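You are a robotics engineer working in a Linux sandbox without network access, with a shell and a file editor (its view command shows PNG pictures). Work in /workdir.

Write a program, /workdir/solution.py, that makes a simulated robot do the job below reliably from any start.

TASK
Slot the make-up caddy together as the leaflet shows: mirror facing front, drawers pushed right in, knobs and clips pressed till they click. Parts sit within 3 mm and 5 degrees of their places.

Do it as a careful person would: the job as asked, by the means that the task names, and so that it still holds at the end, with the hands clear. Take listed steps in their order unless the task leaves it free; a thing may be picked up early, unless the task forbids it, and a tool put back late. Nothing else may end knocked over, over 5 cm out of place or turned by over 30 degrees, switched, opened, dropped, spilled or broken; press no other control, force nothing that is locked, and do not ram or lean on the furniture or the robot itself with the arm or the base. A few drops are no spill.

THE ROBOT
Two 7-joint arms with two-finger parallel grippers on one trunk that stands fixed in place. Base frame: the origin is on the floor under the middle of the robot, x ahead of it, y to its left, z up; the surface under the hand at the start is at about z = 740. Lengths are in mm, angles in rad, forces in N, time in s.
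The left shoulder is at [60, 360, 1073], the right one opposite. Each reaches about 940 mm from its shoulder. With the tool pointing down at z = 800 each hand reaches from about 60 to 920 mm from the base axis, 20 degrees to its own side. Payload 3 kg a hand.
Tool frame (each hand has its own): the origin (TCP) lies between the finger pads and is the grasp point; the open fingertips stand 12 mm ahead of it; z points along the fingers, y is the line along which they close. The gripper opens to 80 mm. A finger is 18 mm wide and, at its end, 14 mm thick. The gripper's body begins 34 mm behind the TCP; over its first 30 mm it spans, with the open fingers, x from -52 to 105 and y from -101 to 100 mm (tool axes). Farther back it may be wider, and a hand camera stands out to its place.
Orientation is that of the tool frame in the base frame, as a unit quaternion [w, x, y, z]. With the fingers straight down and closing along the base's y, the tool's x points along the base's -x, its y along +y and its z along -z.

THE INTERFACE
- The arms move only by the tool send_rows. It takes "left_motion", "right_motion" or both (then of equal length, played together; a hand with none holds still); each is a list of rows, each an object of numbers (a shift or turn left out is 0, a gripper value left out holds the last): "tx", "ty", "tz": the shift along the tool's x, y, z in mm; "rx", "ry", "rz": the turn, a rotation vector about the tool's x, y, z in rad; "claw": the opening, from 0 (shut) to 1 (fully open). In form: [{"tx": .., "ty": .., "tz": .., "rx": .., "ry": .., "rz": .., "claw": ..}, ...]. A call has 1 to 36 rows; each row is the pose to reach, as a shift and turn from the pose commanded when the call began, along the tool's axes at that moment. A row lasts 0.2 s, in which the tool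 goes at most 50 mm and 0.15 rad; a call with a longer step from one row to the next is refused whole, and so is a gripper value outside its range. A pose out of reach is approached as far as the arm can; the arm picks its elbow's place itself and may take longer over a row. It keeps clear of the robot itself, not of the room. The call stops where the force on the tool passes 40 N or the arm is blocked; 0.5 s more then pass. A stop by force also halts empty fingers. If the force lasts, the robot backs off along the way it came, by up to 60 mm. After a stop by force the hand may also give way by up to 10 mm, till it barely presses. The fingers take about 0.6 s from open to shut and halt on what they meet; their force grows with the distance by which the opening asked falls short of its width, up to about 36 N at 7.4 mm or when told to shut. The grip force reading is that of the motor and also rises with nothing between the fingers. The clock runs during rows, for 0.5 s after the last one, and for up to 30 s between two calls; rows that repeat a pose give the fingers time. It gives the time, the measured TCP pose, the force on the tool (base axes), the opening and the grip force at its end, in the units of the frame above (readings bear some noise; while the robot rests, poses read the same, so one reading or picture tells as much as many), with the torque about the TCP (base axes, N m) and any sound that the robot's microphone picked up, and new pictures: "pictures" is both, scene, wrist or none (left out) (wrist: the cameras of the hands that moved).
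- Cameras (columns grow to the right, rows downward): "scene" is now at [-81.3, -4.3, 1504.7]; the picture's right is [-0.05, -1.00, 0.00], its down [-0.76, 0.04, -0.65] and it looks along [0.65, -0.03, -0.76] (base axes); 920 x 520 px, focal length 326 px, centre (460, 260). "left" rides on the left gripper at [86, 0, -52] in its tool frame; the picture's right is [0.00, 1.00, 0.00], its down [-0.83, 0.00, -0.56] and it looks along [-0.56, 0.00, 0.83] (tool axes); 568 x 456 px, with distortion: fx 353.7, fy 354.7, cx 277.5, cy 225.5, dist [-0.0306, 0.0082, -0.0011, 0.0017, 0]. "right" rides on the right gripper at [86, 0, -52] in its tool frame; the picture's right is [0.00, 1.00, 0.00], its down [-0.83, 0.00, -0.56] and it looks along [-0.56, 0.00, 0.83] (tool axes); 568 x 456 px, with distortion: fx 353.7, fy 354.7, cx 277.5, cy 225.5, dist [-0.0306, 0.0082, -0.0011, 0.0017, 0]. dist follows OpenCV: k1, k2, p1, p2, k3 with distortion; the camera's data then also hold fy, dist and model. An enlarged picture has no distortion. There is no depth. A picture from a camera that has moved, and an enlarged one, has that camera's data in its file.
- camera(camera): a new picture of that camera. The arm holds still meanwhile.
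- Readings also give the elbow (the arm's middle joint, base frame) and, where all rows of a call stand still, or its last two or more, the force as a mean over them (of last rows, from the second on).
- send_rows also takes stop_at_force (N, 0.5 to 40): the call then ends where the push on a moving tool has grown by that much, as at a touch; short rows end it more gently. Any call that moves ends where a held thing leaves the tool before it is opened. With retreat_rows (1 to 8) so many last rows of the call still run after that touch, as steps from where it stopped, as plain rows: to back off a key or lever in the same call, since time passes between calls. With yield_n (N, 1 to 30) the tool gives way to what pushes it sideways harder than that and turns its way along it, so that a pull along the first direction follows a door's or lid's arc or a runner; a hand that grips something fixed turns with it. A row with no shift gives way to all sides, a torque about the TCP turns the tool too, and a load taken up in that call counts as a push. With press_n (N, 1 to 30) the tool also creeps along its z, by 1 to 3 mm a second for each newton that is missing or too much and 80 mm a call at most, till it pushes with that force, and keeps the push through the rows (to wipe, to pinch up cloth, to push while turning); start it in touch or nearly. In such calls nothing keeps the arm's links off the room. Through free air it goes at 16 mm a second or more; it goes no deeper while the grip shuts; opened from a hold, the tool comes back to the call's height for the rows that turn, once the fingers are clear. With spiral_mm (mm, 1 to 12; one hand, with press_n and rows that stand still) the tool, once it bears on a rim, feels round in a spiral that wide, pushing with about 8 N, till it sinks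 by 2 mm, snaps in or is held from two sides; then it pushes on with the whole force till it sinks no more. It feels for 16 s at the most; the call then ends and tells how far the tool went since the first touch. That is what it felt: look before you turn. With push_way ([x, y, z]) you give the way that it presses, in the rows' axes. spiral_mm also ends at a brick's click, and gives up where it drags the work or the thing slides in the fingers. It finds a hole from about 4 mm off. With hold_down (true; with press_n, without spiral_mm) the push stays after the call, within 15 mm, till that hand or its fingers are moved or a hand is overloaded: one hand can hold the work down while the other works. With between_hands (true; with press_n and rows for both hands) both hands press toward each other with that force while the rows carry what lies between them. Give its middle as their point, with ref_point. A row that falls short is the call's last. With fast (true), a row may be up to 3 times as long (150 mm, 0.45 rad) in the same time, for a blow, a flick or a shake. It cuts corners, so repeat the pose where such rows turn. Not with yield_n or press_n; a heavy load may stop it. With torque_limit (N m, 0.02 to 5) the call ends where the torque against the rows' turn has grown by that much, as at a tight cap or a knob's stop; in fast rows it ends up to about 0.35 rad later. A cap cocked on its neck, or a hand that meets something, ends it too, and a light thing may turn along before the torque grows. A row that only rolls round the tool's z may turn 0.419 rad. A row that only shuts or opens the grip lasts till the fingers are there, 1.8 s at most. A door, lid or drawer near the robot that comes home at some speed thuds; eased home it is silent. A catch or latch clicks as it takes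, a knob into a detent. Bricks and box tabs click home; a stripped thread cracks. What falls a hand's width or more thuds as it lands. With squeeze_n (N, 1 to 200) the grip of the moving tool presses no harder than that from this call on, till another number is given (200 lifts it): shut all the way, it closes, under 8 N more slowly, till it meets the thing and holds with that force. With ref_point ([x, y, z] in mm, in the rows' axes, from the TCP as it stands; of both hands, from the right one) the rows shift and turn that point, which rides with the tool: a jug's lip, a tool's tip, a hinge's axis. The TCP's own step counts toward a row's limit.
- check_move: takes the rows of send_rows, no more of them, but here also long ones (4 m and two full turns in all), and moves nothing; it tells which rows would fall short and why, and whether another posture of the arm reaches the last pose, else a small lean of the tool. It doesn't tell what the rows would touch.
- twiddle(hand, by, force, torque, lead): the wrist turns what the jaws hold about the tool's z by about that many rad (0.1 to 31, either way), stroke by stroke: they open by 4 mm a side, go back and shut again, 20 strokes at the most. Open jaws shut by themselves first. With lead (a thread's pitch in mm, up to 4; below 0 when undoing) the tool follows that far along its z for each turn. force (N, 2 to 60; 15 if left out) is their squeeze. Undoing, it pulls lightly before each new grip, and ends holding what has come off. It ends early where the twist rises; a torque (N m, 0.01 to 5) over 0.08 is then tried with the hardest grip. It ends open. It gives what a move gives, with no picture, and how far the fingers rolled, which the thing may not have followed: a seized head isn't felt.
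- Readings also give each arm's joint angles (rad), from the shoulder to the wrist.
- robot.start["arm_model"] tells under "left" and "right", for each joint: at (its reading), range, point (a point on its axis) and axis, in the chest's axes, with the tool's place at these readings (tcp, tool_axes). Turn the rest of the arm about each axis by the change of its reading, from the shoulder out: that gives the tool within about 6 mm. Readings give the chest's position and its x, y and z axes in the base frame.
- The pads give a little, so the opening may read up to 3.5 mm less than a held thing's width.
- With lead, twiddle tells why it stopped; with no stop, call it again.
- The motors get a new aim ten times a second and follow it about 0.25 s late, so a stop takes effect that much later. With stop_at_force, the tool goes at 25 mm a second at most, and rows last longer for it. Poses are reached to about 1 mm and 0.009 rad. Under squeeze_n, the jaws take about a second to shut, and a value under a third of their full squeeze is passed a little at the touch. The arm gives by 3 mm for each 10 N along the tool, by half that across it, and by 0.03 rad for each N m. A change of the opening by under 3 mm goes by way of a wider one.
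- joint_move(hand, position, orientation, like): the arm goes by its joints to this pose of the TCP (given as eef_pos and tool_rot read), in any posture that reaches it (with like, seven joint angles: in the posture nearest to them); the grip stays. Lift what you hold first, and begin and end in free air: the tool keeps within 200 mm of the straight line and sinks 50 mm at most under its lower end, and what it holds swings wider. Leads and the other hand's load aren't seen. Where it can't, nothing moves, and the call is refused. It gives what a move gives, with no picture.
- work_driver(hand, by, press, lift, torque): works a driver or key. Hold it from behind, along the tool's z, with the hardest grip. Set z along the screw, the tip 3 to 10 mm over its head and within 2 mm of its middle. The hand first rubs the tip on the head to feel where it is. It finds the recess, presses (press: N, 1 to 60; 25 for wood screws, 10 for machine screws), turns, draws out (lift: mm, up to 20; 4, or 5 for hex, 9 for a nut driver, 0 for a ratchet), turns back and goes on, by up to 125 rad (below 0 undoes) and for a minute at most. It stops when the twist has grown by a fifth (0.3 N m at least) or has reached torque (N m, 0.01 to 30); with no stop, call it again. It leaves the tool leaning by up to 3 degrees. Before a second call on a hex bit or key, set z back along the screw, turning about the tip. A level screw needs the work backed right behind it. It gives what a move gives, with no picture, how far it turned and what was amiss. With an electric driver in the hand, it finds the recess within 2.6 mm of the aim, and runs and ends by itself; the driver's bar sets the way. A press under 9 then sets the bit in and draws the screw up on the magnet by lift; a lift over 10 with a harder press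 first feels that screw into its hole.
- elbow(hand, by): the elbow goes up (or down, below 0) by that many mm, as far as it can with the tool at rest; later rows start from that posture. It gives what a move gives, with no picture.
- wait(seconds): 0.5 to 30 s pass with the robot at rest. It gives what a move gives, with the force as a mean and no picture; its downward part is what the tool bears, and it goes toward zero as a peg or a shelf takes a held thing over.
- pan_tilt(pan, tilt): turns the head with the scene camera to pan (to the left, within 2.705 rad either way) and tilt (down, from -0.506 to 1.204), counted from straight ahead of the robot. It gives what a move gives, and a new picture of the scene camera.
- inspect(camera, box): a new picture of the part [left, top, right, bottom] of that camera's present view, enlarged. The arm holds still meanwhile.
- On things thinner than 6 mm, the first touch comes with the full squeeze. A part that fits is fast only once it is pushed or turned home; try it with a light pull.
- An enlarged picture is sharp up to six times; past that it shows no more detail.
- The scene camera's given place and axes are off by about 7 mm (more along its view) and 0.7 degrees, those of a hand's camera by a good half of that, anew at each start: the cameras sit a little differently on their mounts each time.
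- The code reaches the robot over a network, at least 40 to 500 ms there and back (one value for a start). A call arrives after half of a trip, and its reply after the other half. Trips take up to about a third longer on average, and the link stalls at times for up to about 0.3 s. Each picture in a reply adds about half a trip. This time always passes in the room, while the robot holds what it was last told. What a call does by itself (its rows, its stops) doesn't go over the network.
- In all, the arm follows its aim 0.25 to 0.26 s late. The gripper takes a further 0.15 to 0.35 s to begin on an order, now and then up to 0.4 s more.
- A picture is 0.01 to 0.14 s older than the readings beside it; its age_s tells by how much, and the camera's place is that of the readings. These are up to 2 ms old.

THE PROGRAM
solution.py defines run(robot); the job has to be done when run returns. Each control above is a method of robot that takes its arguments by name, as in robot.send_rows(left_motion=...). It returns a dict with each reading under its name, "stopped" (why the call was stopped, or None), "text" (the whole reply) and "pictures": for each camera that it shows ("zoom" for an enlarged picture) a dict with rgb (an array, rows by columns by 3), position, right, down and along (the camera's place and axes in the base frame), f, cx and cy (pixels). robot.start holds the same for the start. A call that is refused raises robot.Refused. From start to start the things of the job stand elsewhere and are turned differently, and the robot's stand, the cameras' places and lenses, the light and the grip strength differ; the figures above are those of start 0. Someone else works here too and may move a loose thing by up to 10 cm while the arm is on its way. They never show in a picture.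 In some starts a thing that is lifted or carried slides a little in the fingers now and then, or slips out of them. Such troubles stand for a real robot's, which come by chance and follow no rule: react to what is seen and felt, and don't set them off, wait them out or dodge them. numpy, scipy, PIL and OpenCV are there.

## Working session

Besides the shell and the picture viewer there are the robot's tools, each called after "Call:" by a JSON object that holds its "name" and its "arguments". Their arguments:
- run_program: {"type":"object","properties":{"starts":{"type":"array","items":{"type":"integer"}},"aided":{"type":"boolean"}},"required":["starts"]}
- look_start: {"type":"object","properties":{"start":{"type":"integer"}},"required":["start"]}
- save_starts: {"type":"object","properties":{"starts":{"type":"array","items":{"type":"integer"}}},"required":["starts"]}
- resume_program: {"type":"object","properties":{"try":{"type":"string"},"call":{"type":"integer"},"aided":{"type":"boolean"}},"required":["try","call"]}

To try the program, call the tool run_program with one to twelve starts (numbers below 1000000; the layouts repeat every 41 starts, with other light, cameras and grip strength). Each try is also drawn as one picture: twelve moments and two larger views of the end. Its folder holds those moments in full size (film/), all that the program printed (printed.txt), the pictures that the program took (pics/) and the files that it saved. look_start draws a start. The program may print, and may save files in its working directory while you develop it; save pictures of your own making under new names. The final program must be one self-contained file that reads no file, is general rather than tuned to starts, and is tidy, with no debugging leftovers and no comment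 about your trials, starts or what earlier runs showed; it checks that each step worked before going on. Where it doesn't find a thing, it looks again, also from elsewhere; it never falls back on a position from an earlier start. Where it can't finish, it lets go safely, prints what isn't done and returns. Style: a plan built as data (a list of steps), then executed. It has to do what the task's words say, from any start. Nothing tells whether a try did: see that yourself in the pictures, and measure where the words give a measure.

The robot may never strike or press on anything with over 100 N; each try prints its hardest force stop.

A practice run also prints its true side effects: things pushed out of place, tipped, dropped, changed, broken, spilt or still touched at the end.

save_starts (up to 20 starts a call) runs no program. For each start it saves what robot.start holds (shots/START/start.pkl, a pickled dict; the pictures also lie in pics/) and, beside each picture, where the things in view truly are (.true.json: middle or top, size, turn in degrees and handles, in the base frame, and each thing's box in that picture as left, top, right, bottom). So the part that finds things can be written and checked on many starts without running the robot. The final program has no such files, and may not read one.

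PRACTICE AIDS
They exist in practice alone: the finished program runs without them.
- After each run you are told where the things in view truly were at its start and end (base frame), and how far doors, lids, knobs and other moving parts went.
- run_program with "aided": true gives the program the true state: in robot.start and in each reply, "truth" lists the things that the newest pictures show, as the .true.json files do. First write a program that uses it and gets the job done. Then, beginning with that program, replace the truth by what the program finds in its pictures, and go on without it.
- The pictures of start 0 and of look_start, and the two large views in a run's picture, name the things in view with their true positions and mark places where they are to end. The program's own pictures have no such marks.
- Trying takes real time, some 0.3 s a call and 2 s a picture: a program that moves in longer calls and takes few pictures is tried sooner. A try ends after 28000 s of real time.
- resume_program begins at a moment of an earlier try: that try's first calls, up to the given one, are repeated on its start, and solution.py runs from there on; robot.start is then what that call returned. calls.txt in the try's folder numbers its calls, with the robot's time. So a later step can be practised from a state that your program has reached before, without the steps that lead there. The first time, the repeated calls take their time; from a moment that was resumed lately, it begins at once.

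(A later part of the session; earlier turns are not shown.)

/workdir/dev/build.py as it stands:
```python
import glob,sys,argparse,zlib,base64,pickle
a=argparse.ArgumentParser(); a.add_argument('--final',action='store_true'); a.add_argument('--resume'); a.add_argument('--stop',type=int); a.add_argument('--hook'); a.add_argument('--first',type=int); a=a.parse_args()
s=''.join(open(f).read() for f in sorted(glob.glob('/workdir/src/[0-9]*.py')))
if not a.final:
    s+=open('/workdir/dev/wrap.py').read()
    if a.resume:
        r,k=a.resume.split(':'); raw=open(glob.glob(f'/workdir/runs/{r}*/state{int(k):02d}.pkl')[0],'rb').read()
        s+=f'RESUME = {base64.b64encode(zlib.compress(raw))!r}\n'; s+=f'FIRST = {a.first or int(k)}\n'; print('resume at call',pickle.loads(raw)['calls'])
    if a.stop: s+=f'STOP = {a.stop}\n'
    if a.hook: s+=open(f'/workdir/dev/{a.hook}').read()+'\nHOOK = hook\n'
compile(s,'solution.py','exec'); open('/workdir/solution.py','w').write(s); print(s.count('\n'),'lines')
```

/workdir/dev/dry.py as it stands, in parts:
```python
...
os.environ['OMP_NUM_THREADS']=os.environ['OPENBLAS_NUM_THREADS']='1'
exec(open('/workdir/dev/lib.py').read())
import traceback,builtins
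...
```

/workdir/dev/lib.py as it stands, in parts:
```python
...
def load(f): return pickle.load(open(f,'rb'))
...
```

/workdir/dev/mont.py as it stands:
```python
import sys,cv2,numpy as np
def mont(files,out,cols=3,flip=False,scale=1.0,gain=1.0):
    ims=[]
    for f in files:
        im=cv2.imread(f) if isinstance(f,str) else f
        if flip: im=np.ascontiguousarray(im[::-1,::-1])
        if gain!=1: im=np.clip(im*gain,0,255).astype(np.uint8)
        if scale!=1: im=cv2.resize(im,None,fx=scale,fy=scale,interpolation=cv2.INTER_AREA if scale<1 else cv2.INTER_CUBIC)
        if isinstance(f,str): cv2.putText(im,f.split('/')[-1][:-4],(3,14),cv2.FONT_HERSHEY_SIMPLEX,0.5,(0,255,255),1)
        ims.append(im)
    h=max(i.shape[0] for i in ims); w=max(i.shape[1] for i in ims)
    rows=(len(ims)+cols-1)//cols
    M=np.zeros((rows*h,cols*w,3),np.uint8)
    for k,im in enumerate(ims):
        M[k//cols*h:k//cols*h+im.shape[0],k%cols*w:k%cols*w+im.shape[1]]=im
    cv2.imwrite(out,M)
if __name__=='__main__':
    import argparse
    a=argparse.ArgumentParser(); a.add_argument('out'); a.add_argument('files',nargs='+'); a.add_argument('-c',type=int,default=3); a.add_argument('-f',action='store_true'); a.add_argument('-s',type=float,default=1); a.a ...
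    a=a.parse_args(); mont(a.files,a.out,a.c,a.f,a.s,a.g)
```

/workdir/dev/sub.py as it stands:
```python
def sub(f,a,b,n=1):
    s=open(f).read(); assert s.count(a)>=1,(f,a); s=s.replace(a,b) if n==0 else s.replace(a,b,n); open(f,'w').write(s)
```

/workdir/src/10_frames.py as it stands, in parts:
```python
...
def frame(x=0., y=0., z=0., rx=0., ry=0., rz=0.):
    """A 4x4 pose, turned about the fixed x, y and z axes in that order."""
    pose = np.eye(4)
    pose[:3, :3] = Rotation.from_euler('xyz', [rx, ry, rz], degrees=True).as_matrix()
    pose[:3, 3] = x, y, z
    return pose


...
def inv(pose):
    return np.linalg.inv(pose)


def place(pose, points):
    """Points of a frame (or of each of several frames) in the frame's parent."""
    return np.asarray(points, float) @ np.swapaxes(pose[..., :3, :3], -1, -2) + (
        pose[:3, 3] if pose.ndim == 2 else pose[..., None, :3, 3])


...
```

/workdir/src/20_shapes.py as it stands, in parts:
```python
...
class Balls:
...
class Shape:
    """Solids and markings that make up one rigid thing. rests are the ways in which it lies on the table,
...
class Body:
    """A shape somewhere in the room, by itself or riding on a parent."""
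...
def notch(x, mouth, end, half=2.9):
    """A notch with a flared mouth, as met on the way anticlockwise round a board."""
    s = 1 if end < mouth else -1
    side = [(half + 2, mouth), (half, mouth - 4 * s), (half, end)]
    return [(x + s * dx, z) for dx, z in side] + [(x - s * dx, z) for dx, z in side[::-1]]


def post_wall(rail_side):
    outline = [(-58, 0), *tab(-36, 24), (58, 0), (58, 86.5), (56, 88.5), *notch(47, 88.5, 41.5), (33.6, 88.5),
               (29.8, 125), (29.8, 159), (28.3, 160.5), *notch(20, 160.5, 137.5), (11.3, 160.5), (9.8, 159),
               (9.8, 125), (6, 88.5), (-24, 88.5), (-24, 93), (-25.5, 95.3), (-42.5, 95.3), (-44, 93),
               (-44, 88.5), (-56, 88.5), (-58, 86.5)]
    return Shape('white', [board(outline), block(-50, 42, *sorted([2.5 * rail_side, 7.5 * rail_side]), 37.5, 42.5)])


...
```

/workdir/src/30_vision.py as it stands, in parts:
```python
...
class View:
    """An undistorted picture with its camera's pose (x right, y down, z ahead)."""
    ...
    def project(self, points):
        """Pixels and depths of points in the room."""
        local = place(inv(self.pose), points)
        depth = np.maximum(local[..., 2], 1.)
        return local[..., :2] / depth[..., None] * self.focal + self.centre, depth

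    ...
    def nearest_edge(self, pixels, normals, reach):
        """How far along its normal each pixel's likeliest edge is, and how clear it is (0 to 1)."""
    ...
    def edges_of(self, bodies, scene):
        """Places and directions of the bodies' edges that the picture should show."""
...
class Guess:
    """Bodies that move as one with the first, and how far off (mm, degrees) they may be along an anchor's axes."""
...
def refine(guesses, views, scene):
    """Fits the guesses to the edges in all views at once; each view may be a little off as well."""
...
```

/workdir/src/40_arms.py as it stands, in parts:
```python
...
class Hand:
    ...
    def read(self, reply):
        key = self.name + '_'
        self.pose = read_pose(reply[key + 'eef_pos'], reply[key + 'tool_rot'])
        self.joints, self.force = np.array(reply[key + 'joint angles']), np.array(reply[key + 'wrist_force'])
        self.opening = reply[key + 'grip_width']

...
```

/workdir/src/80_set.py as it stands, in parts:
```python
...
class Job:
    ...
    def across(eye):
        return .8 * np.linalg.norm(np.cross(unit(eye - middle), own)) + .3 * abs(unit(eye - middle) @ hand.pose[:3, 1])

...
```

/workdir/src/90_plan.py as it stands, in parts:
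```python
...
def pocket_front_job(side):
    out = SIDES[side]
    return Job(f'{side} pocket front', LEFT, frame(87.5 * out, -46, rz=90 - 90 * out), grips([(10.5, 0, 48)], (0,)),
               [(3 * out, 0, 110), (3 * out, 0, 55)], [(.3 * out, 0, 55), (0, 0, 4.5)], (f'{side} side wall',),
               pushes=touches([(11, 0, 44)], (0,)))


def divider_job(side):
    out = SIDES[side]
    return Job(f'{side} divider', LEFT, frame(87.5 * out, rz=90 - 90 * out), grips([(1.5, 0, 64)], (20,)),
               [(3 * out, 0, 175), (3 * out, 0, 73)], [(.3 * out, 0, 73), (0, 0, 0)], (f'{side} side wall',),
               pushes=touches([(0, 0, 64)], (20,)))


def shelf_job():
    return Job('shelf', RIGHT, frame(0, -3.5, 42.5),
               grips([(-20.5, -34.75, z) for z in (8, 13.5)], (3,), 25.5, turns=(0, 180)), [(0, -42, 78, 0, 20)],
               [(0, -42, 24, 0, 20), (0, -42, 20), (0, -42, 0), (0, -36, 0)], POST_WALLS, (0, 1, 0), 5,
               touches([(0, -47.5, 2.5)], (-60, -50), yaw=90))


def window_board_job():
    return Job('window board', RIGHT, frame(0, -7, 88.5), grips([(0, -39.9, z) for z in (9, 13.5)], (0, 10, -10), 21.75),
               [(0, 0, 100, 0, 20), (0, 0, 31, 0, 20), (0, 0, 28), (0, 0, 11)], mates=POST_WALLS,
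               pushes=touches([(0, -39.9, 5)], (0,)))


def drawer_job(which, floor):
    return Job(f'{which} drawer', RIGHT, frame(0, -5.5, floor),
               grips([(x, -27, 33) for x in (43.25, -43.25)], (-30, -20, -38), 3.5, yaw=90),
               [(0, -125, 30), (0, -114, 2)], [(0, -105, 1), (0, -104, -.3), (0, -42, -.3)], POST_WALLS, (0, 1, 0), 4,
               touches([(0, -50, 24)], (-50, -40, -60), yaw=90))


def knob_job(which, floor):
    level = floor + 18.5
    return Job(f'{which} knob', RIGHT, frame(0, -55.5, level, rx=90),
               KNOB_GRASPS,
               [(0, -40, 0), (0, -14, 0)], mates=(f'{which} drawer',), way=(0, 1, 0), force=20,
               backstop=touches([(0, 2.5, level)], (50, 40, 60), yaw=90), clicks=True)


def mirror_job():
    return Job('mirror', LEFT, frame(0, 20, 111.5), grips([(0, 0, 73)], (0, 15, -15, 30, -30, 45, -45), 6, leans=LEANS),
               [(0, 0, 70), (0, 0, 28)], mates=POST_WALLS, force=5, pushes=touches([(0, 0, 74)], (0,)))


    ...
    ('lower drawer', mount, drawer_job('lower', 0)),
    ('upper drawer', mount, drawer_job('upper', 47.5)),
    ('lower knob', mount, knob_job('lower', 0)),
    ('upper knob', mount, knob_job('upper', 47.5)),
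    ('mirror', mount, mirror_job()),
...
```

```bash
cd /workdir; python - <<'E'
import json,glob
d=json.load(open(glob.glob('shots/0/pics/*scene*.true.json')[0]))
for t in (d['things'] if isinstance(d,dict) else d): print({k:v for k,v in t.items() if k!='box'})
E
sed -n '/== step 13/,/f092/p' runs/017_start0/log.txt | cut -c1-200; cat dev/lib.py
```

```text
{'name': 'caddy base', 'centre': [478.0, -66.0, 746.0], 'size': [252.0, 128.0, 12.0], 'yaw': -143.0, 'tilt': 0, 'foot_top_z': [740.0, 752.0]}
{'name': 'sloping side wall', 'centre': [578.0, 238.0, 792.0], 'size': [5.0, 116.0, 92.0], 'yaw': -90.0, 'tilt': 0, 'foot_top_z': [746.0, 838.0]}
{'name': 'left post wall', 'centre': [578.0, 151.0, 830.0], 'size': [10.0, 116.0, 168.0], 'yaw': -90.0, 'tilt': 0, 'foot_top_z': [746.0, 914.0]}
{'name': 'sloping side wall', 'centre': [578.0, 196.0, 792.0], 'size': [5.0, 116.0, 92.0], 'yaw': -90.0, 'tilt': 0, 'foot_top_z': [746.0, 838.0]}
{'name': 'right post wall', 'centre': [578.0, 115.0, 830.0], 'size': [10.0, 116.0, 168.0], 'yaw': -90.0, 'tilt': 0, 'foot_top_z': [746.0, 914.0]}
{'name': 'pocket front', 'centre': [701.0, 240.0, 772.0], 'size': [72.0, 5.0, 52.0], 'yaw': 90.0, 'tilt': 0, 'foot_top_z': [746.0, 797.0]}
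{'name': 'pocket divider', 'centre': [746.0, 240.0, 782.0], 'size': [72.0, 5.0, 72.0], 'yaw': 90.0, 'tilt': 0, 'foot_top_z': [746.0, 818.0]}
{'name': 'pocket front', 'centre': [701.0, 144.0, 772.0], 'size': [72.0, 5.0, 52.0], 'yaw': -90.0, 'tilt': 0, 'foot_top_z': [746.0, 797.0]}
{'name': 'pocket divider', 'centre': [746.0, 144.0, 782.0], 'size': [72.0, 5.0, 72.0], 'yaw': -90.0, 'tilt': 0, 'foot_top_z': [746.0, 818.0]}
{'name': 'arched mirror', 'centre': [790.0, 192.0, 783.0], 'size': [112.0, 6.0, 74.0], 'yaw': -90.0, 'tilt': 0, 'foot_top_z': [746.0, 820.0]}
{'name': 'long back board', 'centre': [793.0, -75.0, 788.0], 'size': [247.0, 5.0, 84.0], 'yaw': -90.0, 'tilt': 0, 'foot_top_z': [746.0, 830.0]}
{'name': 'drawer shelf', 'centre': [726.0, -290.0, 758.0], 'size': [91.0, 95.0, 5.0], 'yaw': -90.0, 'tilt': 0, 'foot_top_z': [756.0, 761.0]}
{'name': 'window board', 'centre': [724.0, -427.0, 758.0], 'size': [120.0, 102.0, 5.0], 'yaw': -90.0, 'tilt': 0, 'foot_top_z': [756.0, 761.0]}
{'name': 'small drawer', 'centre': [583.0, -301.0, 759.0], 'size': [90.0, 37.0, 100.0], 'yaw': -99.0, 'tilt': 90, 'foot_top_z': [740.0, 777.0]}
{'name': 'small drawer', 'centre': [555.0, -442.0, 759.0], 'size': [90.0, 37.0, 100.0], 'yaw': -67.0, 'tilt': 90, 'foot_top_z': [740.0, 777.0]}
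{'name': 'brush cup', 'centre': [702.0, 384.0, 790.0], 'size': [48.0, 38.0, 100.0], 'yaw': 4.0, 'tilt': 0, 'foot_top_z': [740.0, 840.0]}
== step 13 shelf calls 376 clock 782 real 1099
  grasp 0.2s -3.0 right shelf [-20.5  -34.75   8.  ] z [-0.05  0.   -1.  ] x [ 1.   -0.   -0.05] turn 180 lean 0
  grasp 0.2s -3.0 right shelf [-20.5  -34.75   8.  ] z [-0.05  0.   -1.  ] x [ 1.   -0.   -0.05] turn 180 lean 0
#377 787.3 r joint n1 [0 0 0]   -> [ 691.4 -273.2  833.2] F [ 0.8  0.  -1.1] T [-0.03  0.03  0.02] w 79.9  
#378 788.6 r send_ n1 [0 0 0] 0.625  -> [ 691.4 -273.2  833.4] F [-0.1 -0.4  0. ] T [ 0.    0.03 -0.02] w 49.7  
  f088 0.2s | shelf [-0.26 -0.03  0.3   0.23  0.27  0.19] sup 1.00 n 363
#380 790.6 r send_ n1 [0 0 0] 0.46875  -> [ 691.4 -273.2  833.4] F [-1.5  0.5  0.8] T [0.   0.   0.02] w 38.1  
#381 792.2 r send_ n4 [ 0.2  0.2 47.5]   -> [ 691.9 -272.   785.5] F [ 0.3 -0.3 -0.2] T [-0.02  0.01  0.02] w 38.1  
#382 794.3 r send_ n7 [ 0. -0. 22.]  {'stop_at_force': 8} -> [ 691.4 -269.6  763.7] F [ 0.8 -0.3 -0.2] T [-0.03 -0.01 -0.02] w 38.1  
#383 795.6 r send_ n1 [0 0 0] 0.0  -> [ 691.3 -269.7  763.6] F [0.5 0.2 0.3] T [ 0.01 -0.01  0.02] w 24.7  
#384 798.1 r send_ n8 [ -1.5   0.1 -28. ]  {'stop_at_force': 12} -> [ 690.8 -269.9  791.7] F [ 0.   0.4 -1.1] T [-0.01  0.02  0.02] w 24.7  
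#385 799.9 l send_ n5 [-21.9   0.6 -59.5]   -> [373.1 -65.  946.1] F [-0.3 -0.2 -0.3] T [ 0.02 -0.05 -0.02] w 80.0  
#386 802.9 l joint n1 [0 0 0]   -> [ 339.4  389.9 1139.9] F [-0.6 -0.1 -0.6] T [ 0.01 -0.03  0.03] w 80.0  
#387 806.2 r send_ n11 [ -10.5    1.4 -197.6]   -> [ 690.3 -270.7  990.1] F [-0.2  0.4  0.2] T [-0.03  0.05 -0.01] w 24.7  
#388 808.9 r joint n1 [0 0 0]   -> [ 470.  -146.3  990.1] F [-0.2  0.8  0. ] T [ 0.02  0.01 -0.01] w 24.7  
#389 811.0 r send_ n7 [40.6  0.2 95.4]   -> [ 470.1 -145.2  887.8] F [ 0.1 -0.1 -1.4] T [-0.01  0.03 -0.02] w 24.7  
#390 813.7 l joint n1 [0 0 0]   -> [459.5  31.7 987.2] F [-1.   0.6 -0.6] T [ 0.01 -0.02  0.01] w 80.0  
  f089 1.1s | shelf [-0.2   0.14 -0.31  0.29 -0.01  0.11] sup 0.92 n 544 | base [-0.05 -0.6   0.16 -0.05 -0.04 -0.32] sup 0.88 n 2153
  sight: mates off [0.06 0.27 0.62] in hand [-0.23  0.12 -0.33  0.29  0.05  0.13]
#393 817.2 r send_ n2 [-0.6  0.1 -0.2]   -> [ 470.1 -146.6  887.7] F [-0.1  0.8 -0.2] T [0.02 0.04 0.03] w 24.7  
#394 818.4 r send_ n2 [-0.1 -0.3  0.6]   -> [ 470.2 -146.2  886.5] F [-1.   0.  -0.5] T [ 0.   -0.05 -0.02] w 24.7  
#395 819.5 r send_ n2 [-0.4 -0.1  0. ]   -> [ 468.7 -146.4  886.4] F [ 0.1 -0.3 -0.3] T [ 0.02 -0.04  0.04] w 24.7  
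#396 820.7 r send_ n2 [ 0.3 -0.2 -0.3]   -> [ 469.7 -145.8  886.6] F [ 0.5  0.6 -0.8] T [ 0.    0.01 -0.05] w 24.7  
#397 827.0 r send_ n28 [21.   0.  49.7]  {'stop_at_force': 5} -> [ 469.9 -145.6  832.3] F [-1.2  0.1 -0.2] T [ 0.01 -0.01 -0.03] w 24.7  
#398 831.6 r send_ n19 [ 0.6 -0.1 11.1]  {'stop_at_force': 5} -> [ 464.9 -145.3  821.9] F [-0.3  0.2 -0.1] T [ 0.    0.01 -0.03] w 24.7  
#399 834.8 r send_ n12 [ 1.1 -0.1 20. ]  {'stop_at_force': 5} -> [ 465.6 -146.   803.5] F [ 0.3 -0.6  1.5] T [-0.01  0.01  0.02] w 24.7 STOP stopped in row 12 (right hand): the force on the tool chang
#400 841.7 r send_ n31 [ -0.5   0.1 -83.3]   -> [ 469.9 -145.5  886.9] F [ 0.5 -0.2  0.3] T [0.01 0.02 0.01] w 24.7  
  f090 1.4s | shelf [ 0.07 -0.21 -0.04 -0.05  0.1  -0.03] sup 0.92 n 543 | base [ 0.24 -0.28  0.07 -0.04 -0.01  0.14] sup 0.90 n 2137
  sight: mates off [0.25 0.19 0.52] in hand [-0.15 -0.13 -0.37  0.25  0.06  0.11]
#403 846.1 r send_ n2 [ 0.1  0.6 -0.2]   -> [ 469.6 -146.2  886.7] F [-0.7 -0.3 -0.2] T [0.02 0.01 0.02] w 24.7  
#404 852.6 r send_ n29 [21.2 -0.2 49.7]  {'stop_at_force': 5} -> [ 469.8 -146.9  832.6] F [-0.6 -0.1 -0.4] T [-0.03  0.01  0.01] w 24.7  
#405 857.2 r send_ n19 [ 0.6 -0.  11.2]  {'stop_at_force': 5} -> [ 466.1 -146.6  821.7] F [-0.4 -0.1 -0.9] T [-0.01 -0.02 -0.01] w 24.7  
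#406 860.1 r send_ n11 [ 1.1 -0.1 20. ]  {'stop_at_force': 5} -> [ 466.  -146.2  803.4] F [-0.3  0.3  2.7] T [0.13 0.03 0.  ] w 24.7  
#407 861.7 r send_ n4 [ 0. -6. -0.]  {'stop_at_force': 5} -> [ 466.8 -140.7  803.6] F [ 0.8 -0.8  3.2] T [ 0.13 -0.02  0.01] w 24.7  
#408 862.8 r send_ n2 [ 0.7  0.2 -1.3]   -> [ 466.7 -140.6  803.7] F [ 0.4 -0.4  1.4] T [ 0.07 -0.04  0.  ] w 24.7  
#409 864.7 r send_ n1 [0 0 0] 0.46875  -> [ 466.7 -140.6  803.7] F [0.  0.4 0. ] T [-0.01 -0.03  0.02] w 37.6  
#410 866.6 r send_ n6 [ -0.   0. -25.]   -> [ 467.3 -140.6  829. ] F [ 0.4 -0.5 -0.2] T [ 0.03 -0.02  0.03] w 37.6  
#411 868.1 r send_ n4 [  0.  -0. -45.]   -> [ 470.1 -140.1  873.4] F [ 0.3  0.  -0.3] T [-0.05 -0.01 -0.01] w 37.6  
#412 869.9 r send_ n1 [0 0 0] 1.0  -> [ 470.2 -140.   873.3] F [ 0.2  0.9 -0.5] T [-0.01 -0.02  0.04] w 79.3  
  f091 1.0s | base [ 0.18  0.05  0.31 -0.01 -0.01 -0.07] sup 0.86 n 2744
  f092 1.2s | shelf [-0.29 -0.3  -0.38 -0.08 -0.05  0.17] sup 0.94 n 659 | base [ 0.04  0.16 -0.01 -0.   -0.    0.06] sup 0.89 n 2091
import glob,sys,pickle,time,json
import numpy as np,cv2
sys.path.insert(0,'/workdir/dev')
from mont import mont
for _f in sorted(glob.glob('/workdir/src/[0-9]*.py')):
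    exec(compile(open(_f).read(),_f,'exec'))
def load(f): return pickle.load(open(f,'rb'))
def overlay(view,bodies,scene,scale=2,flip=True,gain=1.2):
    im=cv2.resize(np.clip(view.rgb[...,::-1]*gain,0,255).astype(np.uint8),None,fx=scale,fy=scale,interpolation=cv2.INTER_CUBIC)
    P,D=view.edges_of(bodies,scene)
    if len(P):
        px,d,n=view.across(P,D); off,cl=view.nearest_edge(px,n,1.5)
        ok=(cl>.3)&(abs(off)<2*np.hypot(.4,.15*view.focal/d))
        for p,o in zip(px,ok):
            cv2.circle(im,tuple(np.int32(((p+.5)*scale-.5)*16)),int(8*scale),(0,255,0) if o else (0,0,255),-1,cv2.LINE_AA,4)
    return np.ascontiguousarray(im[::-1,::-1]) if flip and view.pose[2,1]>0 else im
def oldview(f,h,cal=True):
    import meas
    d=load('/workdir/runs/'+f+'.pkl'); p=meas.L0(f,h) if cal else d['pic']
    T=aim(p['position'],p['along'],p['down']); v=View(p,T); v.state=d['state']; v.extra=d['extra']; return v
def toolpose(st,h):
    T=np.eye(4); q=st[h+'_tool_rot']; T[:3,:3]=Rotation.from_quat([*q[1:],q[0]]).as_matrix(); T[:3,3]=st[h+'_eef_pos']; return T
np.set_printoptions(precision=2,suppress=True,linewidth=170)
def rectify(view,T,ur,vr,s=5,w=0,outline=None,gain=1.3,grid=10):
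    """T: frame whose x,y span the plane"""
    u=np.arange(ur[0],ur[1],1/s); v=np.arange(vr[1],vr[0],-1/s)
    U,V=np.meshgrid(u,v); px=view.project(place(T,np.stack([U,V,U*0+w],-1)))[0].astype('f')
    im=np.clip(cv2.remap(np.ascontiguousarray(view.rgb[...,::-1]),px,None,cv2.INTER_CUBIC)*gain,0,255).astype(np.uint8)
    ov=im.copy()
    if grid:
        for a in np.arange(np.ceil(ur[0]/grid)*grid,ur[1],grid):
            c=int(round((a-ur[0])*s)); cv2.line(ov,(c,0),(c,im.shape[0]),(255,255,0),1); cv2.putText(im,f'{a:g}',(c+1,10),0,0.35,(0,255,255),1)
        for a in np.arange(np.ceil(vr[0]/grid)*grid,vr[1],grid):
            c=int(round((vr[1]-a)*s)); cv2.line(ov,(0,c),(im.shape[1],c),(255,255,0),1); cv2.putText(im,f'{a:g}',(0,c-1),0,0.35,(0,255,255),1)
        im=cv2.addWeighted(im,.85,ov,.15,0)
    for loop in outline or []:
        p=np.c_[(loop[:,0]-ur[0])*s,(vr[1]-loop[:,1])*s]
        cv2.polylines(im,[np.int32(p*16)],True,(0,255,0),1,cv2.LINE_AA,4)
    return im
```

```bash
cd /workdir; cat > dev/lev.py <<'E'
exec(open('/workdir/dev/lib.py').read())
def unpack(t):
    n,s,p=t
    if s is None: return None
    return Body(n, eval(s) if isinstance(s,str) else Shape(None,[Balls(*s)],step=0), p)
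def unview(d):
    return View(dict(rgb=cv2.imdecode(d['png'],1),f=d['f'],cx=d['c'][0],cy=d['c'][1]),d['pose'],[b for b in map(unpack,d['screens']) if b],d['cast'])
def loadfit(f):
    d=load(f); return [unview(v) for v in d['views']],{b.name:b for b in map(unpack,d['scene'])},d
if __name__=='__main__':
  import collections
  res=collections.defaultdict(list)
  for f in sorted(glob.glob('runs/017_start*/f0[4-9]?.pkl')):
    d=load(f)
    if 'guesses' not in d or len(d['views'])<2 or len(d['guesses'])<2: continue
    views,sc,d=loadfit(f); base=sc['base']
    grp=[sc[b[0]] for b in d['guesses'][1][0]]
    for v in views:
        g=Guess([base],(.7,.7,.7,.05,.05,.2)); P0=base.pose
        refine([g],[v],list(sc.values())); B=base.pose; M=B@inv(P0); base.pose=P0
        if g.seen<120: continue
        for b in grp:
            if 'post' not in b.name: continue
            L=inv(P0)@b.pose; L2=L.copy(); L2[2,3]=0
            w=Body('w',b.shape,B@L2)
            pts,dirs=v.edges_of([w],[x for x in sc.values() if x is not b]+[w])
            if not len(pts): continue
            px,dep,n=v.across(pts,dirs); off,cl=v.nearest_edge(px,n,4)
            gz=((v.project(pts+[0,0,1])[0]-px)*n).sum(1)
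            loc=place(inv(w.pose),pts)
            ok=(abs(dirs[:,2])<.05)&(cl>.5)&(abs(gz)>.6*v.focal/dep)
            for z,o in zip(loc[ok,2],(off/gz)[ok]): res[round(z,1)].append(o)
  for z in sorted(res): print(z,len(res[z]),np.percentile(res[z],[25,50,75]))
E
python dev/lev.py
```

```text
0.0 789 [0.04 0.31 0.6 ]
37.5 1208 [0.17 1.52 1.95]
41.5 113 [0.16 0.58 1.12]
42.5 3139 [0.6  0.94 1.38]
86.5 224 [0.57 0.75 0.89]
88.5 3721 [0.13 0.38 0.64]
95.3 1348 [0.41 0.6  0.81]
137.5 132 [0.6  0.86 1.24]
159.0 67 [0.22 0.47 0.62]
160.5 300 [-0.49 -0.09  0.37]
```

```bash
cd /workdir; python - <<'E'
exec(open('dev/sub.py').read())
f='src/20_shapes.py'
sub(f,"""(58, 0), (58, 86.5), (56, 88.5), *notch(47, 88.5, 41.5), (33.6, 88.5),
               (29.8, 125), (29.8, 159), (28.3, 160.5), *notch(20, 160.5, 137.5), (11.3, 160.5), (9.8, 159),
               (9.8, 125), (6, 88.5), (-24, 88.5), (-24, 93), (-25.5, 95.3), (-42.5, 95.3), (-44, 93),
               (-44, 88.5), (-56, 88.5), (-58, 86.5)]""","""(58, 0), (58, 87), (56, 89), *notch(47, 89, 42), (33.6, 89),
               (29.8, 125), (29.8, 159), (28.3, 160.5), *notch(20, 160.5, 138), (11.3, 160.5), (9.8, 159),
               (9.8, 125), (6, 89), (-24, 89), (-24, 93.5), (-25.5, 95.8), (-42.5, 95.8), (-44, 93.5),
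               (-44, 89), (-56, 89), (-58, 87)]""")
sub(f,"37.5, 42.5)])","38.8, 43.8)])")
f='src/90_plan.py'
sub(f,"[(.3 * out, 0, 55), (0, 0, 4.5)], (f'{side} side wall',),","[(.3 * out, 0, 55), (0, 0, 4.5)],")
sub(f,"[(.3 * out, 0, 73), (0, 0, 0)], (f'{side} side wall',),","[(.3 * out, 0, 73), (0, 0, 0)],")
sub(f,"frame(0, -3.5, 42.5)","frame(0, -3.3, 44)")
sub(f,"frame(0, -7, 88.5)","frame(0, -7, 89)")
sub(f,"drawer_job('upper', 47.5)","drawer_job('upper', 49)")
sub(f,"knob_job('upper', 47.5)","knob_job('upper', 49)")
sub(f,"frame(0, 20, 111.5)","frame(0, 20, 112)")
E
python - <<'E'
exec(open('/workdir/dev/lib.py').read())
st=load('/workdir/runs/017_start0/state13.pkl')
T=st['things']
for i,t in enumerate(T):
    if t[0]=='shelf': T[i]=(t[0],t[1],frame(.2,-3.4,44.2),'base')
    if t[0]=='base': T[i]=(t[0],t[1],frame(486.4,-62.5,751.8,rz=-.45),None)
    if 'post' in t[0]: t[2][2,3]-=.5
st['calls']=441; st['k']=14
pickle.dump(st,open('/workdir/runs/017_start0/state14.pkl','wb'))
E
python dev/build.py --resume 017_start0:14
```

```text
resume at call 441
2020 lines
```

Call:
{"name": "resume_program", "arguments": {"try": "017_start0", "call": 441, "aided": true}}

```text
start 0: the program ran to its end; ended at 1066 s after 77 calls; force stops 0; side effects: kit drawer is still touched; picture: runs/018_start0/film.png
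truly, at the start (base frame, mm): caddy base middle [478.0, -66.0, 746.0], turned -143.0 degrees; sloping side wall middle [578.0, 238.0, 792.0], turned -90.0 degrees; left post wall middle [578.0, 151.0, 830.0], turned -90.0 degrees; sloping side wall middle [578.0, 196.0, 792.0], turned -90.0 degrees; right post wall middle [578.0, 115.0, 830.0], turned -90.0 degrees; pocket front middle [701.0, 240.0, 772.0], turned 90.0 degrees; pocket divider middle [746.0, 240.0, 782.0], turned 90.0 degrees; pocket front middle [701.0, 144.0, 772.0], turned -90.0 degrees; pocket divider middle [746.0, 144.0, 782.0], turned -90.0 degrees; arched mirror middle [790.0, 192.0, 783.0], turned -90.0 degrees; long back board middle [793.0, -75.0, 788.0], turned -90.0 degrees; drawer shelf middle [726.0, -290.0, 758.0], turned -90.0 degrees; window board middle [724.0, -427.0, 758.0], turned -90.0 degrees; small drawer middle [583.0, -301.0, 759.0], turned -99.0 degrees; small drawer middle [555.0, -442.0, 759.0], turned -67.0 degrees; brush cup middle [702.0, 384.0, 790.0], turned 4.0 degrees
truly, at the end (base frame, mm): caddy base middle [486.0, -61.0, 746.0], turned 0.0 degrees; sloping side wall middle [373.0, -61.0, 790.0], turned 0.0 degrees; left post wall middle [440.0, -61.0, 828.0], turned 0.0 degrees; sloping side wall middle [600.0, -61.0, 790.0], turned 0.0 degrees; right post wall middle [532.0, -61.0, 828.0], turned 0.0 degrees; pocket front middle [399.0, -107.0, 770.0], turned 180.0 degrees; pocket divider middle [399.0, -61.0, 780.0], turned 180.0 degrees; pocket front middle [574.0, -107.0, 770.0], turned 0.0 degrees; pocket divider middle [574.0, -61.0, 780.0], turned 0.0 degrees; arched mirror middle [790.0, 192.0, 783.0], turned -90.0 degrees; long back board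 middle [487.0, -14.0, 794.0], turned 180.0 degrees; drawer shelf middle [487.0, -64.0, 798.0], turned 0.0 degrees; window board middle [487.0, -68.0, 843.0], turned 0.0 degrees; small drawer middle [583.0, -301.0, 759.0], turned -99.0 degrees; small drawer middle [486.0, -180.0, 772.0], turned 0.0 degrees; brush cup middle [408.0, 182.0, 790.0], turned 2.0 degrees
window board: 0.8 mm and 0.1 degrees from its place
Stopped: the lower drawer does not go in.
Not done: lower drawer; upper drawer; lower knob; upper knob; mirror; right clip; left clip; cup.
```

```bash
cd /workdir; cut -c1-190 runs/018_start0/log.txt | sed 's/STOP stopped in/STOP/' | head -120
```

```text
== step 14 window board calls 441 clock 0 real 991
  grasp 0.1s -0.4 right window board [  0.  -39.9   9. ] z [-0.  0. -1.] x [ 1. -0. -0.] turn 0 lean 0
  grasp 0.1s -0.4 right window board [  0.  -39.9   9. ] z [-0.  0. -1.] x [ 1. -0. -0.] turn 0 lean 0
#442 924.6 r send_ n5 [ 56.    0.3 -32. ]   -> [ 487.9 -187.3  899.9] F [ 0.1 -0.3 -1. ] T [0.   0.   0.01] w 79.5  
#443 928.6 r joint n1 [0 0 0]   -> [ 684.5 -426.7  900. ] F [ 0.8  1.1 -0.7] T [ 0.01  0.01 -0.01] w 79.5  
#444 930.3 r send_ n5 [-0.3 -0.1 65.2]   -> [ 684.4 -426.3  834.3] F [-0.6 -0.5  0. ] T [ 0.01 -0.01 -0.02] w 79.5  
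#445 931.7 r send_ n1 [0 0 0] 0.625  -> [ 684.4 -426.3  834.4] F [0.6 0.4 0.3] T [ 0.02 -0.03  0.01] w 49.6  
  f001 0.3s | window board [-0.28 -0.05  0.28  0.2   0.07  0.35] sup 0.86 n 422
#447 933.7 r send_ n1 [0 0 0] 0.421875  -> [ 684.4 -426.3  834.4] F [-0.3 -0.2 -0.3] T [ 0.01 -0.01  0.03] w 33.4  
#448 935.2 r send_ n4 [ 0.4  0.2 47.7]   -> [ 683.4 -427.6  786.4] F [ 0.2  0.4 -1.1] T [-0.01 -0.01  0.04] w 33.4  
#449 937.4 r send_ n7 [ 0.  0. 22.]  {'stop_at_force': 8} -> [ 684.1 -426.6  765.4] F [-0.6 -0.6  0.2] T [ 0.02  0.03 -0.02] w 33.4  
#450 938.8 r send_ n1 [0 0 0] 0.0  -> [ 684.1 -426.6  765.6] F [-0.5  0.8  0.9] T [-0.02  0.02  0.  ] w 21.2  
#451 941.1 r send_ n8 [  0.    0.1 -28. ]  {'stop_at_force': 12} -> [ 684.3 -426.3  793.8] F [ 0.5 -0.7 -0.2] T [ 0.05  0.03 -0.01] w 21.2  
#452 943.5 l joint n1 [0 0 0]   -> [ 339.9  390.3 1139.5] F [-0.3  0.6 -0.1] T [0.   0.03 0.02] w 79.6  
#453 946.6 r send_ n11 [  -1.    -0.  -196.9]   -> [ 683.8 -425.3  991. ] F [-0.1 -0.1  0. ] T [ 0.01  0.02 -0.01] w 21.2  
#454 949.0 r joint n1 [0 0 0]   -> [ 488.8 -109.2  989.8] F [-1.1 -0.2  0.6] T [0.04 0.02 0.02] w 21.2  
#455 950.5 r send_ n4 [13.9  0.  38.3]   -> [ 488.5 -109.9  949.1] F [ 0.9 -0.4 -0.7] T [ 0.02 -0.02 -0.01] w 21.2  
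#456 954.1 l joint n1 [0 0 0]   -> [455.   95.7 963.9] F [ 0.  -0.9 -1.3] T [ 0.    0.   -0.03] w 79.6  
  f002 1.4s | window board [ 0.49  0.27 -0.09 -0.09  0.18  0.13] sup 0.86 n 399 | base [ 0.24  1.52 -0.49 -0.02 -0.03  0.23] sup 0.87 n 2325
  sight: mates off [ 0.26 -0.21  0.28] in hand [ 0.48  0.3  -0.04 -0.09  0.16  0.13]
#459 963.8 r send_ n30 [27.6 -1.7 84.4]  {'stop_at_force': 6} -> [ 486.2 -107.8  860.5] F [ 0.6 -1.1 -1.2] T [-0.03 -0.01  0.  ] w 21.2  
  f003 1.3s | window board [-0.25 -0.36  0.5   0.31 -0.18 -0.  ] sup 0.90 n 617 | base [ 0.02 -0.34  0.2  -0.06  0.05 -0.08] sup 0.86 n 1912
  sight: mates off [0.19 0.44 0.58] in hand [ 0.23 -0.06  0.41  0.18 -0.06  0.14]
#462 967.5 r send_ n2 [ 0.3  0.1 -0.9]   -> [ 486.2 -107.8  861.8] F [-0.3 -0.3  0.5] T [0.03 0.   0.02] w 21.2  
#463 969.9 r send_ n8 [-0.  -0.  13.4]  {'stop_at_force': 8.0} -> [ 487.  -107.5  850.8] F [ 0.  -0.8  5.3] T [0.04 0.08 0.03] w 21.2  
#464 971.2 r send_ n3 [ 0.6 -0.3 -2.8]   -> [ 486.9 -107.5  850.9] F [-0.4  0.2  0.4] T [0.   0.03 0.  ] w 21.2  
#465 972.5 r send_ n1 [0 0 0] 0.421875  -> [ 487.  -107.5  850.8] F [ 0.  -0.4  0. ] T [ 0.02 -0.01  0.  ] w 34.0  
#466 974.5 r send_ n6 [ -0.   0. -25.]   -> [ 486.7 -107.2  876. ] F [ 0.  -0.4 -0.7] T [ 0.    0.   -0.01] w 34.0  
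#467 976.2 r send_ n4 [ -0.   0. -45.]   -> [ 487.3 -108.   919.9] F [ 0.5  0.6 -0.4] T [ 0.02  0.02 -0.01] w 34.0  
#468 977.7 r send_ n1 [0 0 0] 1.0  -> [ 487.3 -107.9  919.8] F [ 0.2 -0.3  0.2] T [0.01 0.   0.  ] w 80.0  
  f004 1.3s | base [-0.1   0.14 -0.06  0.08 -0.01  0.  ] sup 0.84 n 3016
  f005 1.0s | window board [-0.19 -0.12 -0.54 -0.01 -0.1   0.1 ] sup 0.89 n 724 | base [-0.01  0.2   0.06 -0.01 -0.01 -0.  ] sup 0.85 n 2286
  PLACED window board [ 0.54  0.42  0.4  -0.08  0.1   0.01] [0.79 0.13]
== step 15 lower drawer calls 470 clock 978 real 1060
  grasp 0.2s -1.8 right lower drawer [-43.25 -27.    33.  ] z [ 0.    0.5  -0.87] x [0.   0.87 0.5 ] turn 0 lean 0
  grasp 0.1s -1.6 right upper drawer [-43.25 -27.    33.  ] z [ 0.    0.5  -0.87] x [0.   0.87 0.5 ] turn 0 lean 0
  grasp 0.1s -1.6 right lower drawer [-43.25 -27.    33.  ] z [ 0.    0.5  -0.87] x [0.   0.87 0.5 ] turn 0 lean 0
#471 983.4 r send_ n3 [  0.1   0.8 -24.2]   -> [ 487.8 -107.6  944.8] F [-1.2 -0.1 -0.3] T [ 0.01  0.   -0.03] w 80.0  
#472 990.0 r joint n1 [0 0 0]   -> [ 481.7 -427.3  945. ] F [-0.4  0.7 -0.1] T [-0.03  0.05  0.01] w 80.0  
#473 992.1 r send_ n7 [-56.   -0.8  97. ]   -> [ 481.9 -426.4  833.5] F [ 0.4  0.  -0.7] T [-0.01 -0.02  0.  ] w 80.0  
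#474 993.4 r send_ n1 [0 0 0] 0.625  -> [ 481.9 -426.4  833.6] F [ 0.7 -0.2  0.9] T [-0.01 -0.01 -0.02] w 49.8  
  f006 0.2s | lower drawer [-0.66  0.33  0.31 -0.05 -0.37 -0.13] sup 0.98 n 473
#476 995.5 r send_ n1 [0 0 0] 0.19375  -> [ 481.9 -426.4  833.6] F [ 0.1  1.  -0.3] T [ 0.01 -0.03 -0.04] w 15.8  
#477 997.0 r send_ n4 [-0.5 -0.8 47.8]   -> [ 502.8 -417.4  793.3] F [-0.3 -0.8 -0.5] T [-0.02  0.02  0.02] w 15.8  
#478 999.2 r send_ n7 [-0.  0. 22.]  {'stop_at_force': 8} -> [ 513.1 -413.   773.2] F [-0.1  0.5  0.2] T [ 0.    0.01 -0.04] w 15.8  
#479 1000.5 r send_ n1 [0 0 0] 0.0  -> [ 513.1 -413.   772.7] F [ 0.  -0.1  0.8] T [ 0.01  0.02 -0.01] w 3.4  
#480 1002.8 r send_ n8 [ 14.1   0.3 -24.2]  {'stop_at_force': 12} -> [ 513.6 -413.6  800.9] F [-0.1 -0.8 -0.2] T [0.01 0.04 0.01] w 3.4  
#481 1004.9 r send_ n6 [ 50.3   1.3 -86. ]   -> [ 513.4 -414.1  898.8] F [ 0.  -0.4 -0.6] T [ 0.    0.01 -0.02] w 3.4  
#482 1006.7 r joint n1 [0 0 0]   -> [ 443.1 -218.2  900. ] F [ 0.4 -0.8 -0.9] T [0.01 0.01 0.  ] w 3.4  
#483 1008.7 r send_ n6 [-42.8  -0.1  74.2]   -> [ 441.8 -218.3  814.5] F [-0.4 -0.1 -1.1] T [ 0.    0.01 -0.01] w 3.4  
#484 1012.2 l joint n1 [0 0 0]   -> [619.8 -93.1 916.4] F [ 0.5  0.  -1.7] T [ 0.03 -0.02  0.01] w 79.6  
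  f007 2.1s | lower drawer [ 0.2  -0.09 -0.22  0.04 -0.48  0.13] sup 0.90 n 703 | base [ 0.14  0.35  0.22 -0.03  0.   -0.19] sup 0.87 n 1525
  sight: mates off [-0.06  0.17  0.22] in hand [ 0.17 -0.13 -0.22  0.07 -0.46  0.15]
#487 1018.1 r send_ n9 [-3.7 -0.1 29.7]  {'stop_at_force': 6} -> [ 443.5 -207.1  787. ] F [ 0.2  1.1 -1. ] T [-0.05  0.01  0.01] w 3.4  
  f008 1.7s | lower drawer [ 0.16 -0.01 -0.29  0.06  0.17 -0.07] sup 0.86 n 632 | base [ 0.11 -0.18  0.26 -0.02  0.01  0.02] sup 0.85 n 1287
  sight: mates off [-0.03  0.25  0.15] in hand [ 0.36 -0.13 -0.56  0.13 -0.26  0.08]
#490 1022.3 r send_ n2 [-0.1  0.1  0. ]   -> [ 444.  -207.   786.6] F [-0.2 -0.1 -0.4] T [-0.02 -0.01  0.  ] w 3.4  
#491 1023.5 r send_ n2 [ 0.  -0.5 -0. ]   -> [ 443.1 -207.1  786.5] F [ 0.4  0.6 -0.3] T [0.   0.04 0.  ] w 3.4  
#492 1025.4 r send_ n6 [ 7.3 -0.   5.4]  {'stop_at_force': 4} -> [ 442.3 -197.3  786.5] F [ 0.8  0.9 -0.3] T [-0.04  0.01  0.05] w 3.4  
#493 1026.7 r send_ n2 [ 0.2 -0.   1.6]  {'stop_at_force': 4} -> [ 442.5 -197.3  784.8] F [0.7 0.  0.2] T [ 0.01  0.   -0.02] w 3.4 STOP row 2 (right hand): the force on the tool 
#494 1028.4 r send_ n5 [-7.5  0.5 -6.5]   -> [ 443.1 -206.9  787.3] F [ 0.2 -0.2 -0.8] T [-0.05 -0.01 -0.02] w 3.4  
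  f009 1.6s | lower drawer [-0.04  0.1  -0.02 -0.16  0.02 -0.11] sup 0.89 n 639 | base [-0.11 -0.01  0.15 -0.01  0.   -0.01] sup 0.85 n 1288
  sight: mates off [-0.03  0.18  0.05] in hand [ 0.33 -0.02 -0.6  -0.04 -0.24 -0.04]
#497 1032.8 r send_ n2 [ 0.  -0.3 -0.1]   -> [ 442.3 -206.8  786.8] F [0.4 0.  0. ] T [-0.01  0.01  0.04] w 3.4  
#498 1033.9 r send_ n2 [-0.1  0.2 -0.1]   -> [ 442.2 -206.9  786.6] F [-0.1  0.6 -0.9] T [ 0.   -0.01  0.  ] w 3.4  
#499 1035.9 r send_ n6 [ 7.3 -0.   5.4]  {'stop_at_force': 4} -> [ 442.2 -198.1  785.3] F [-0.5 -0.4  0.3] T [ 0.04  0.01 -0.04] w 3.4  
#500 1037.0 r send_ n2 [0.2 0.  1.6]  {'stop_at_force': 4} -> [ 442.3 -196.8  785. ] F [-0.2  0.7 -0.1] T [0.11 0.04 0.01] w 3.4  
#501 1039.9 r send_ n33 [53.6 -0.  31.2]  {'stop_at_force': 4} -> [ 443.  -180.1  784.5] F [ 0.  -0.7  0.1] T [0. 0. 0.] w 3.4 STOP row 11 (right hand): the force on the tool chan
#502 1042.7 r send_ n10 [-22.1  -0.2 -15.6]   -> [ 442.4 -205.9  786.6] F [-0.6  0.  -0.1] T [0.   0.01 0.01] w 3.7  
  f010 1.6s | lower drawer [ 0.14 -0.05 -0.15  0.1   0.04  0.03] sup 0.84 n 638 | base [ 0.2   0.01 -0.17  0.    0.01 -0.  ] sup 0.84 n 1279
  sight: mates off [-0.02  0.18  0.03] in hand [ 0.47 -0.08 -0.76  0.09 -0.22 -0.  ]
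#505 1047.0 r send_ n2 [-0.2  0.3  0.4]   -> [ 442.1 -207.   786.5] F [-0.1 -0.7 -1.8] T [-0.01  0.   -0.01] w 3.3  
#506 1048.2 r send_ n2 [-0.1  0.5  0. ]   -> [ 443.2 -206.8  786.2] F [ 1.2 -0.2 -2.1] T [-0.01  0.01  0.  ] w 3.3  
#507 1049.3 r send_ n2 [-0.1 -0.1 -0.1]   -> [ 443.  -207.5  786.2] F [-1.   0.5 -0.4] T [0.   0.02 0.  ] w 3.3  
#508 1051.2 r send_ n6 [ 7.3 -0.   5.4]  {'stop_at_force': 4} -> [ 442.6 -198.9  785.3] F [-0.6 -0.5  0.1] T [-0.02  0.02 -0.02] w 3.3  
#509 1052.5 r send_ n2 [ 0.2 -0.   1.6]  {'stop_at_force': 4} -> [ 443.1 -197.8  784.6] F [0.3 0.8 0.3] T [0.05 0.   0.04] w 3.3 STOP row 2 (right hand): the force on the tool cha
#510 1054.2 r send_ n5 [-7.1 -0.1 -6.2]   -> [ 442.7 -207.8  786.5] F [ 0.  -0.8 -0.4] T [0.03 0.03 0.01] w 3.3  
  f011 1.5s | lower drawer [-0.   -0.   -0.51 -0.06  0.03 -0.02] sup 0.88 n 632 | base [-0.1   0.01  0.02  0.02  0.    0.01] sup 0.84 n 1283
  sight: mates off [-0.08  0.3   0.14] in hand [ 0.42 -0.1  -1.17  0.   -0.18 -0.02]
#513 1058.3 r send_ n2 [ 0.2 -0.   0.5]   -> [ 442.4 -206.7  785.8] F [ 0.4 -0.6  0.1] T [-0.01  0.04 -0.01] w 3.3  
#514 1059.5 r send_ n2 [ 0.1  0.3 -0.1]   -> [ 442.6 -206.6  785.8] F [ 0.2  0.2 -0.8] T [0.   0.   0.01] w 3.3  
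#515 1060.6 r send_ n2 [ 0.   0.2 -0.1]   -> [ 442.5 -206.6  785.6] F [-0.2 -0.3 -0.8] T [0.   0.07 0.02] w 3.3  
#516 1062.5 r send_ n6 [ 7.3 -0.   5.4]  {'stop_at_force': 4} -> [ 442.5 -197.8  785.1] F [-0.5  0.6 -0.7] T [-0.02  0.   -0.03] w 3.3  
#517 1063.8 r send_ n2 [ 0.2 -0.   1.6]  {'stop_at_force': 4} -> [ 442.6 -196.5  784.5] F [-0.1 -1.3 -0.3] T [ 0.    0.06 -0.04] w 3.3 STOP row 2 (right hand): the force on the to
#518 1065.6 r send_ n5 [-8.   0.4 -6.5]   -> [ 442.7 -206.8  786. ] F [ 0.1 -0.3 -0.3] T [0.   0.01 0.  ] w 3.3  
TROUBLE the lower drawer does not go in
end clock 1066 real 1177 calls 518
wall rack None [577.77 175.44 739.88   0.     0.    -0.02]
right post wall base [48.92  0.31  0.19  0.02 -0.26 89.73]
left post wall base [-48.58   0.32   0.42   0.07  -0.17  89.79]
right side wall base [113.46   0.21  -0.02   0.07   0.26  90.35]
left side wall base [-113.35   -0.76    0.18   -0.37   -0.17   89.96]
pocket rack None [745.78 192.4  739.88   0.     0.    -0.02]
right pocket front base [ 87.46 -45.86   0.02   0.44   0.37   0.66]
left pocket front base [ -87.98  -46.11    0.06   -0.04    0.16 -179.86]
right divider base [87.9   0.29  0.01  0.03 -0.09 -0.25]
left divider base [-87.51  -0.59   0.17  -0.08   0.05 179.71]
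mirror pocket rack [ 44.   0.   6.  -0.  -0. -90.]
back rack None [770.7  -74.61 739.88   0.     0.    -0.02]
back board base [ 0.07 46.58  0.08 -0.31 -0.06  0.17]
stand None [ 725.62 -358.6   739.88    0.      0.     -0.02]
base None [486.73 -60.94 751.96  -0.07  -0.01  -0.19]
lower drawer right [  7.19  43.14  40.93 110.31 110.28  29.73]
upper drawer None [ 583.16 -301.27  739.92    0.18   -0.19  -98.53]
cup None [409.67 183.56 739.72   0.27  -0.75   3.27]
shelf base [ 0.2 -3.4 44.2 -0.   0.   0. ]
window board base [ 0.54 -6.58 89.4  -0.08  0.1   0.01]
left clip None [ 605.48 -219.73  739.86    0.25    0.18  149.43]
right clip None [410.41 300.23 739.94   0.2   -0.21 -14.19]
lower knob None [ 410.69 -380.    755.83  179.99    0.57    0.13]
upper knob None [ 748.05 -100.35  761.67   -0.03    0.2    -0.71]
```

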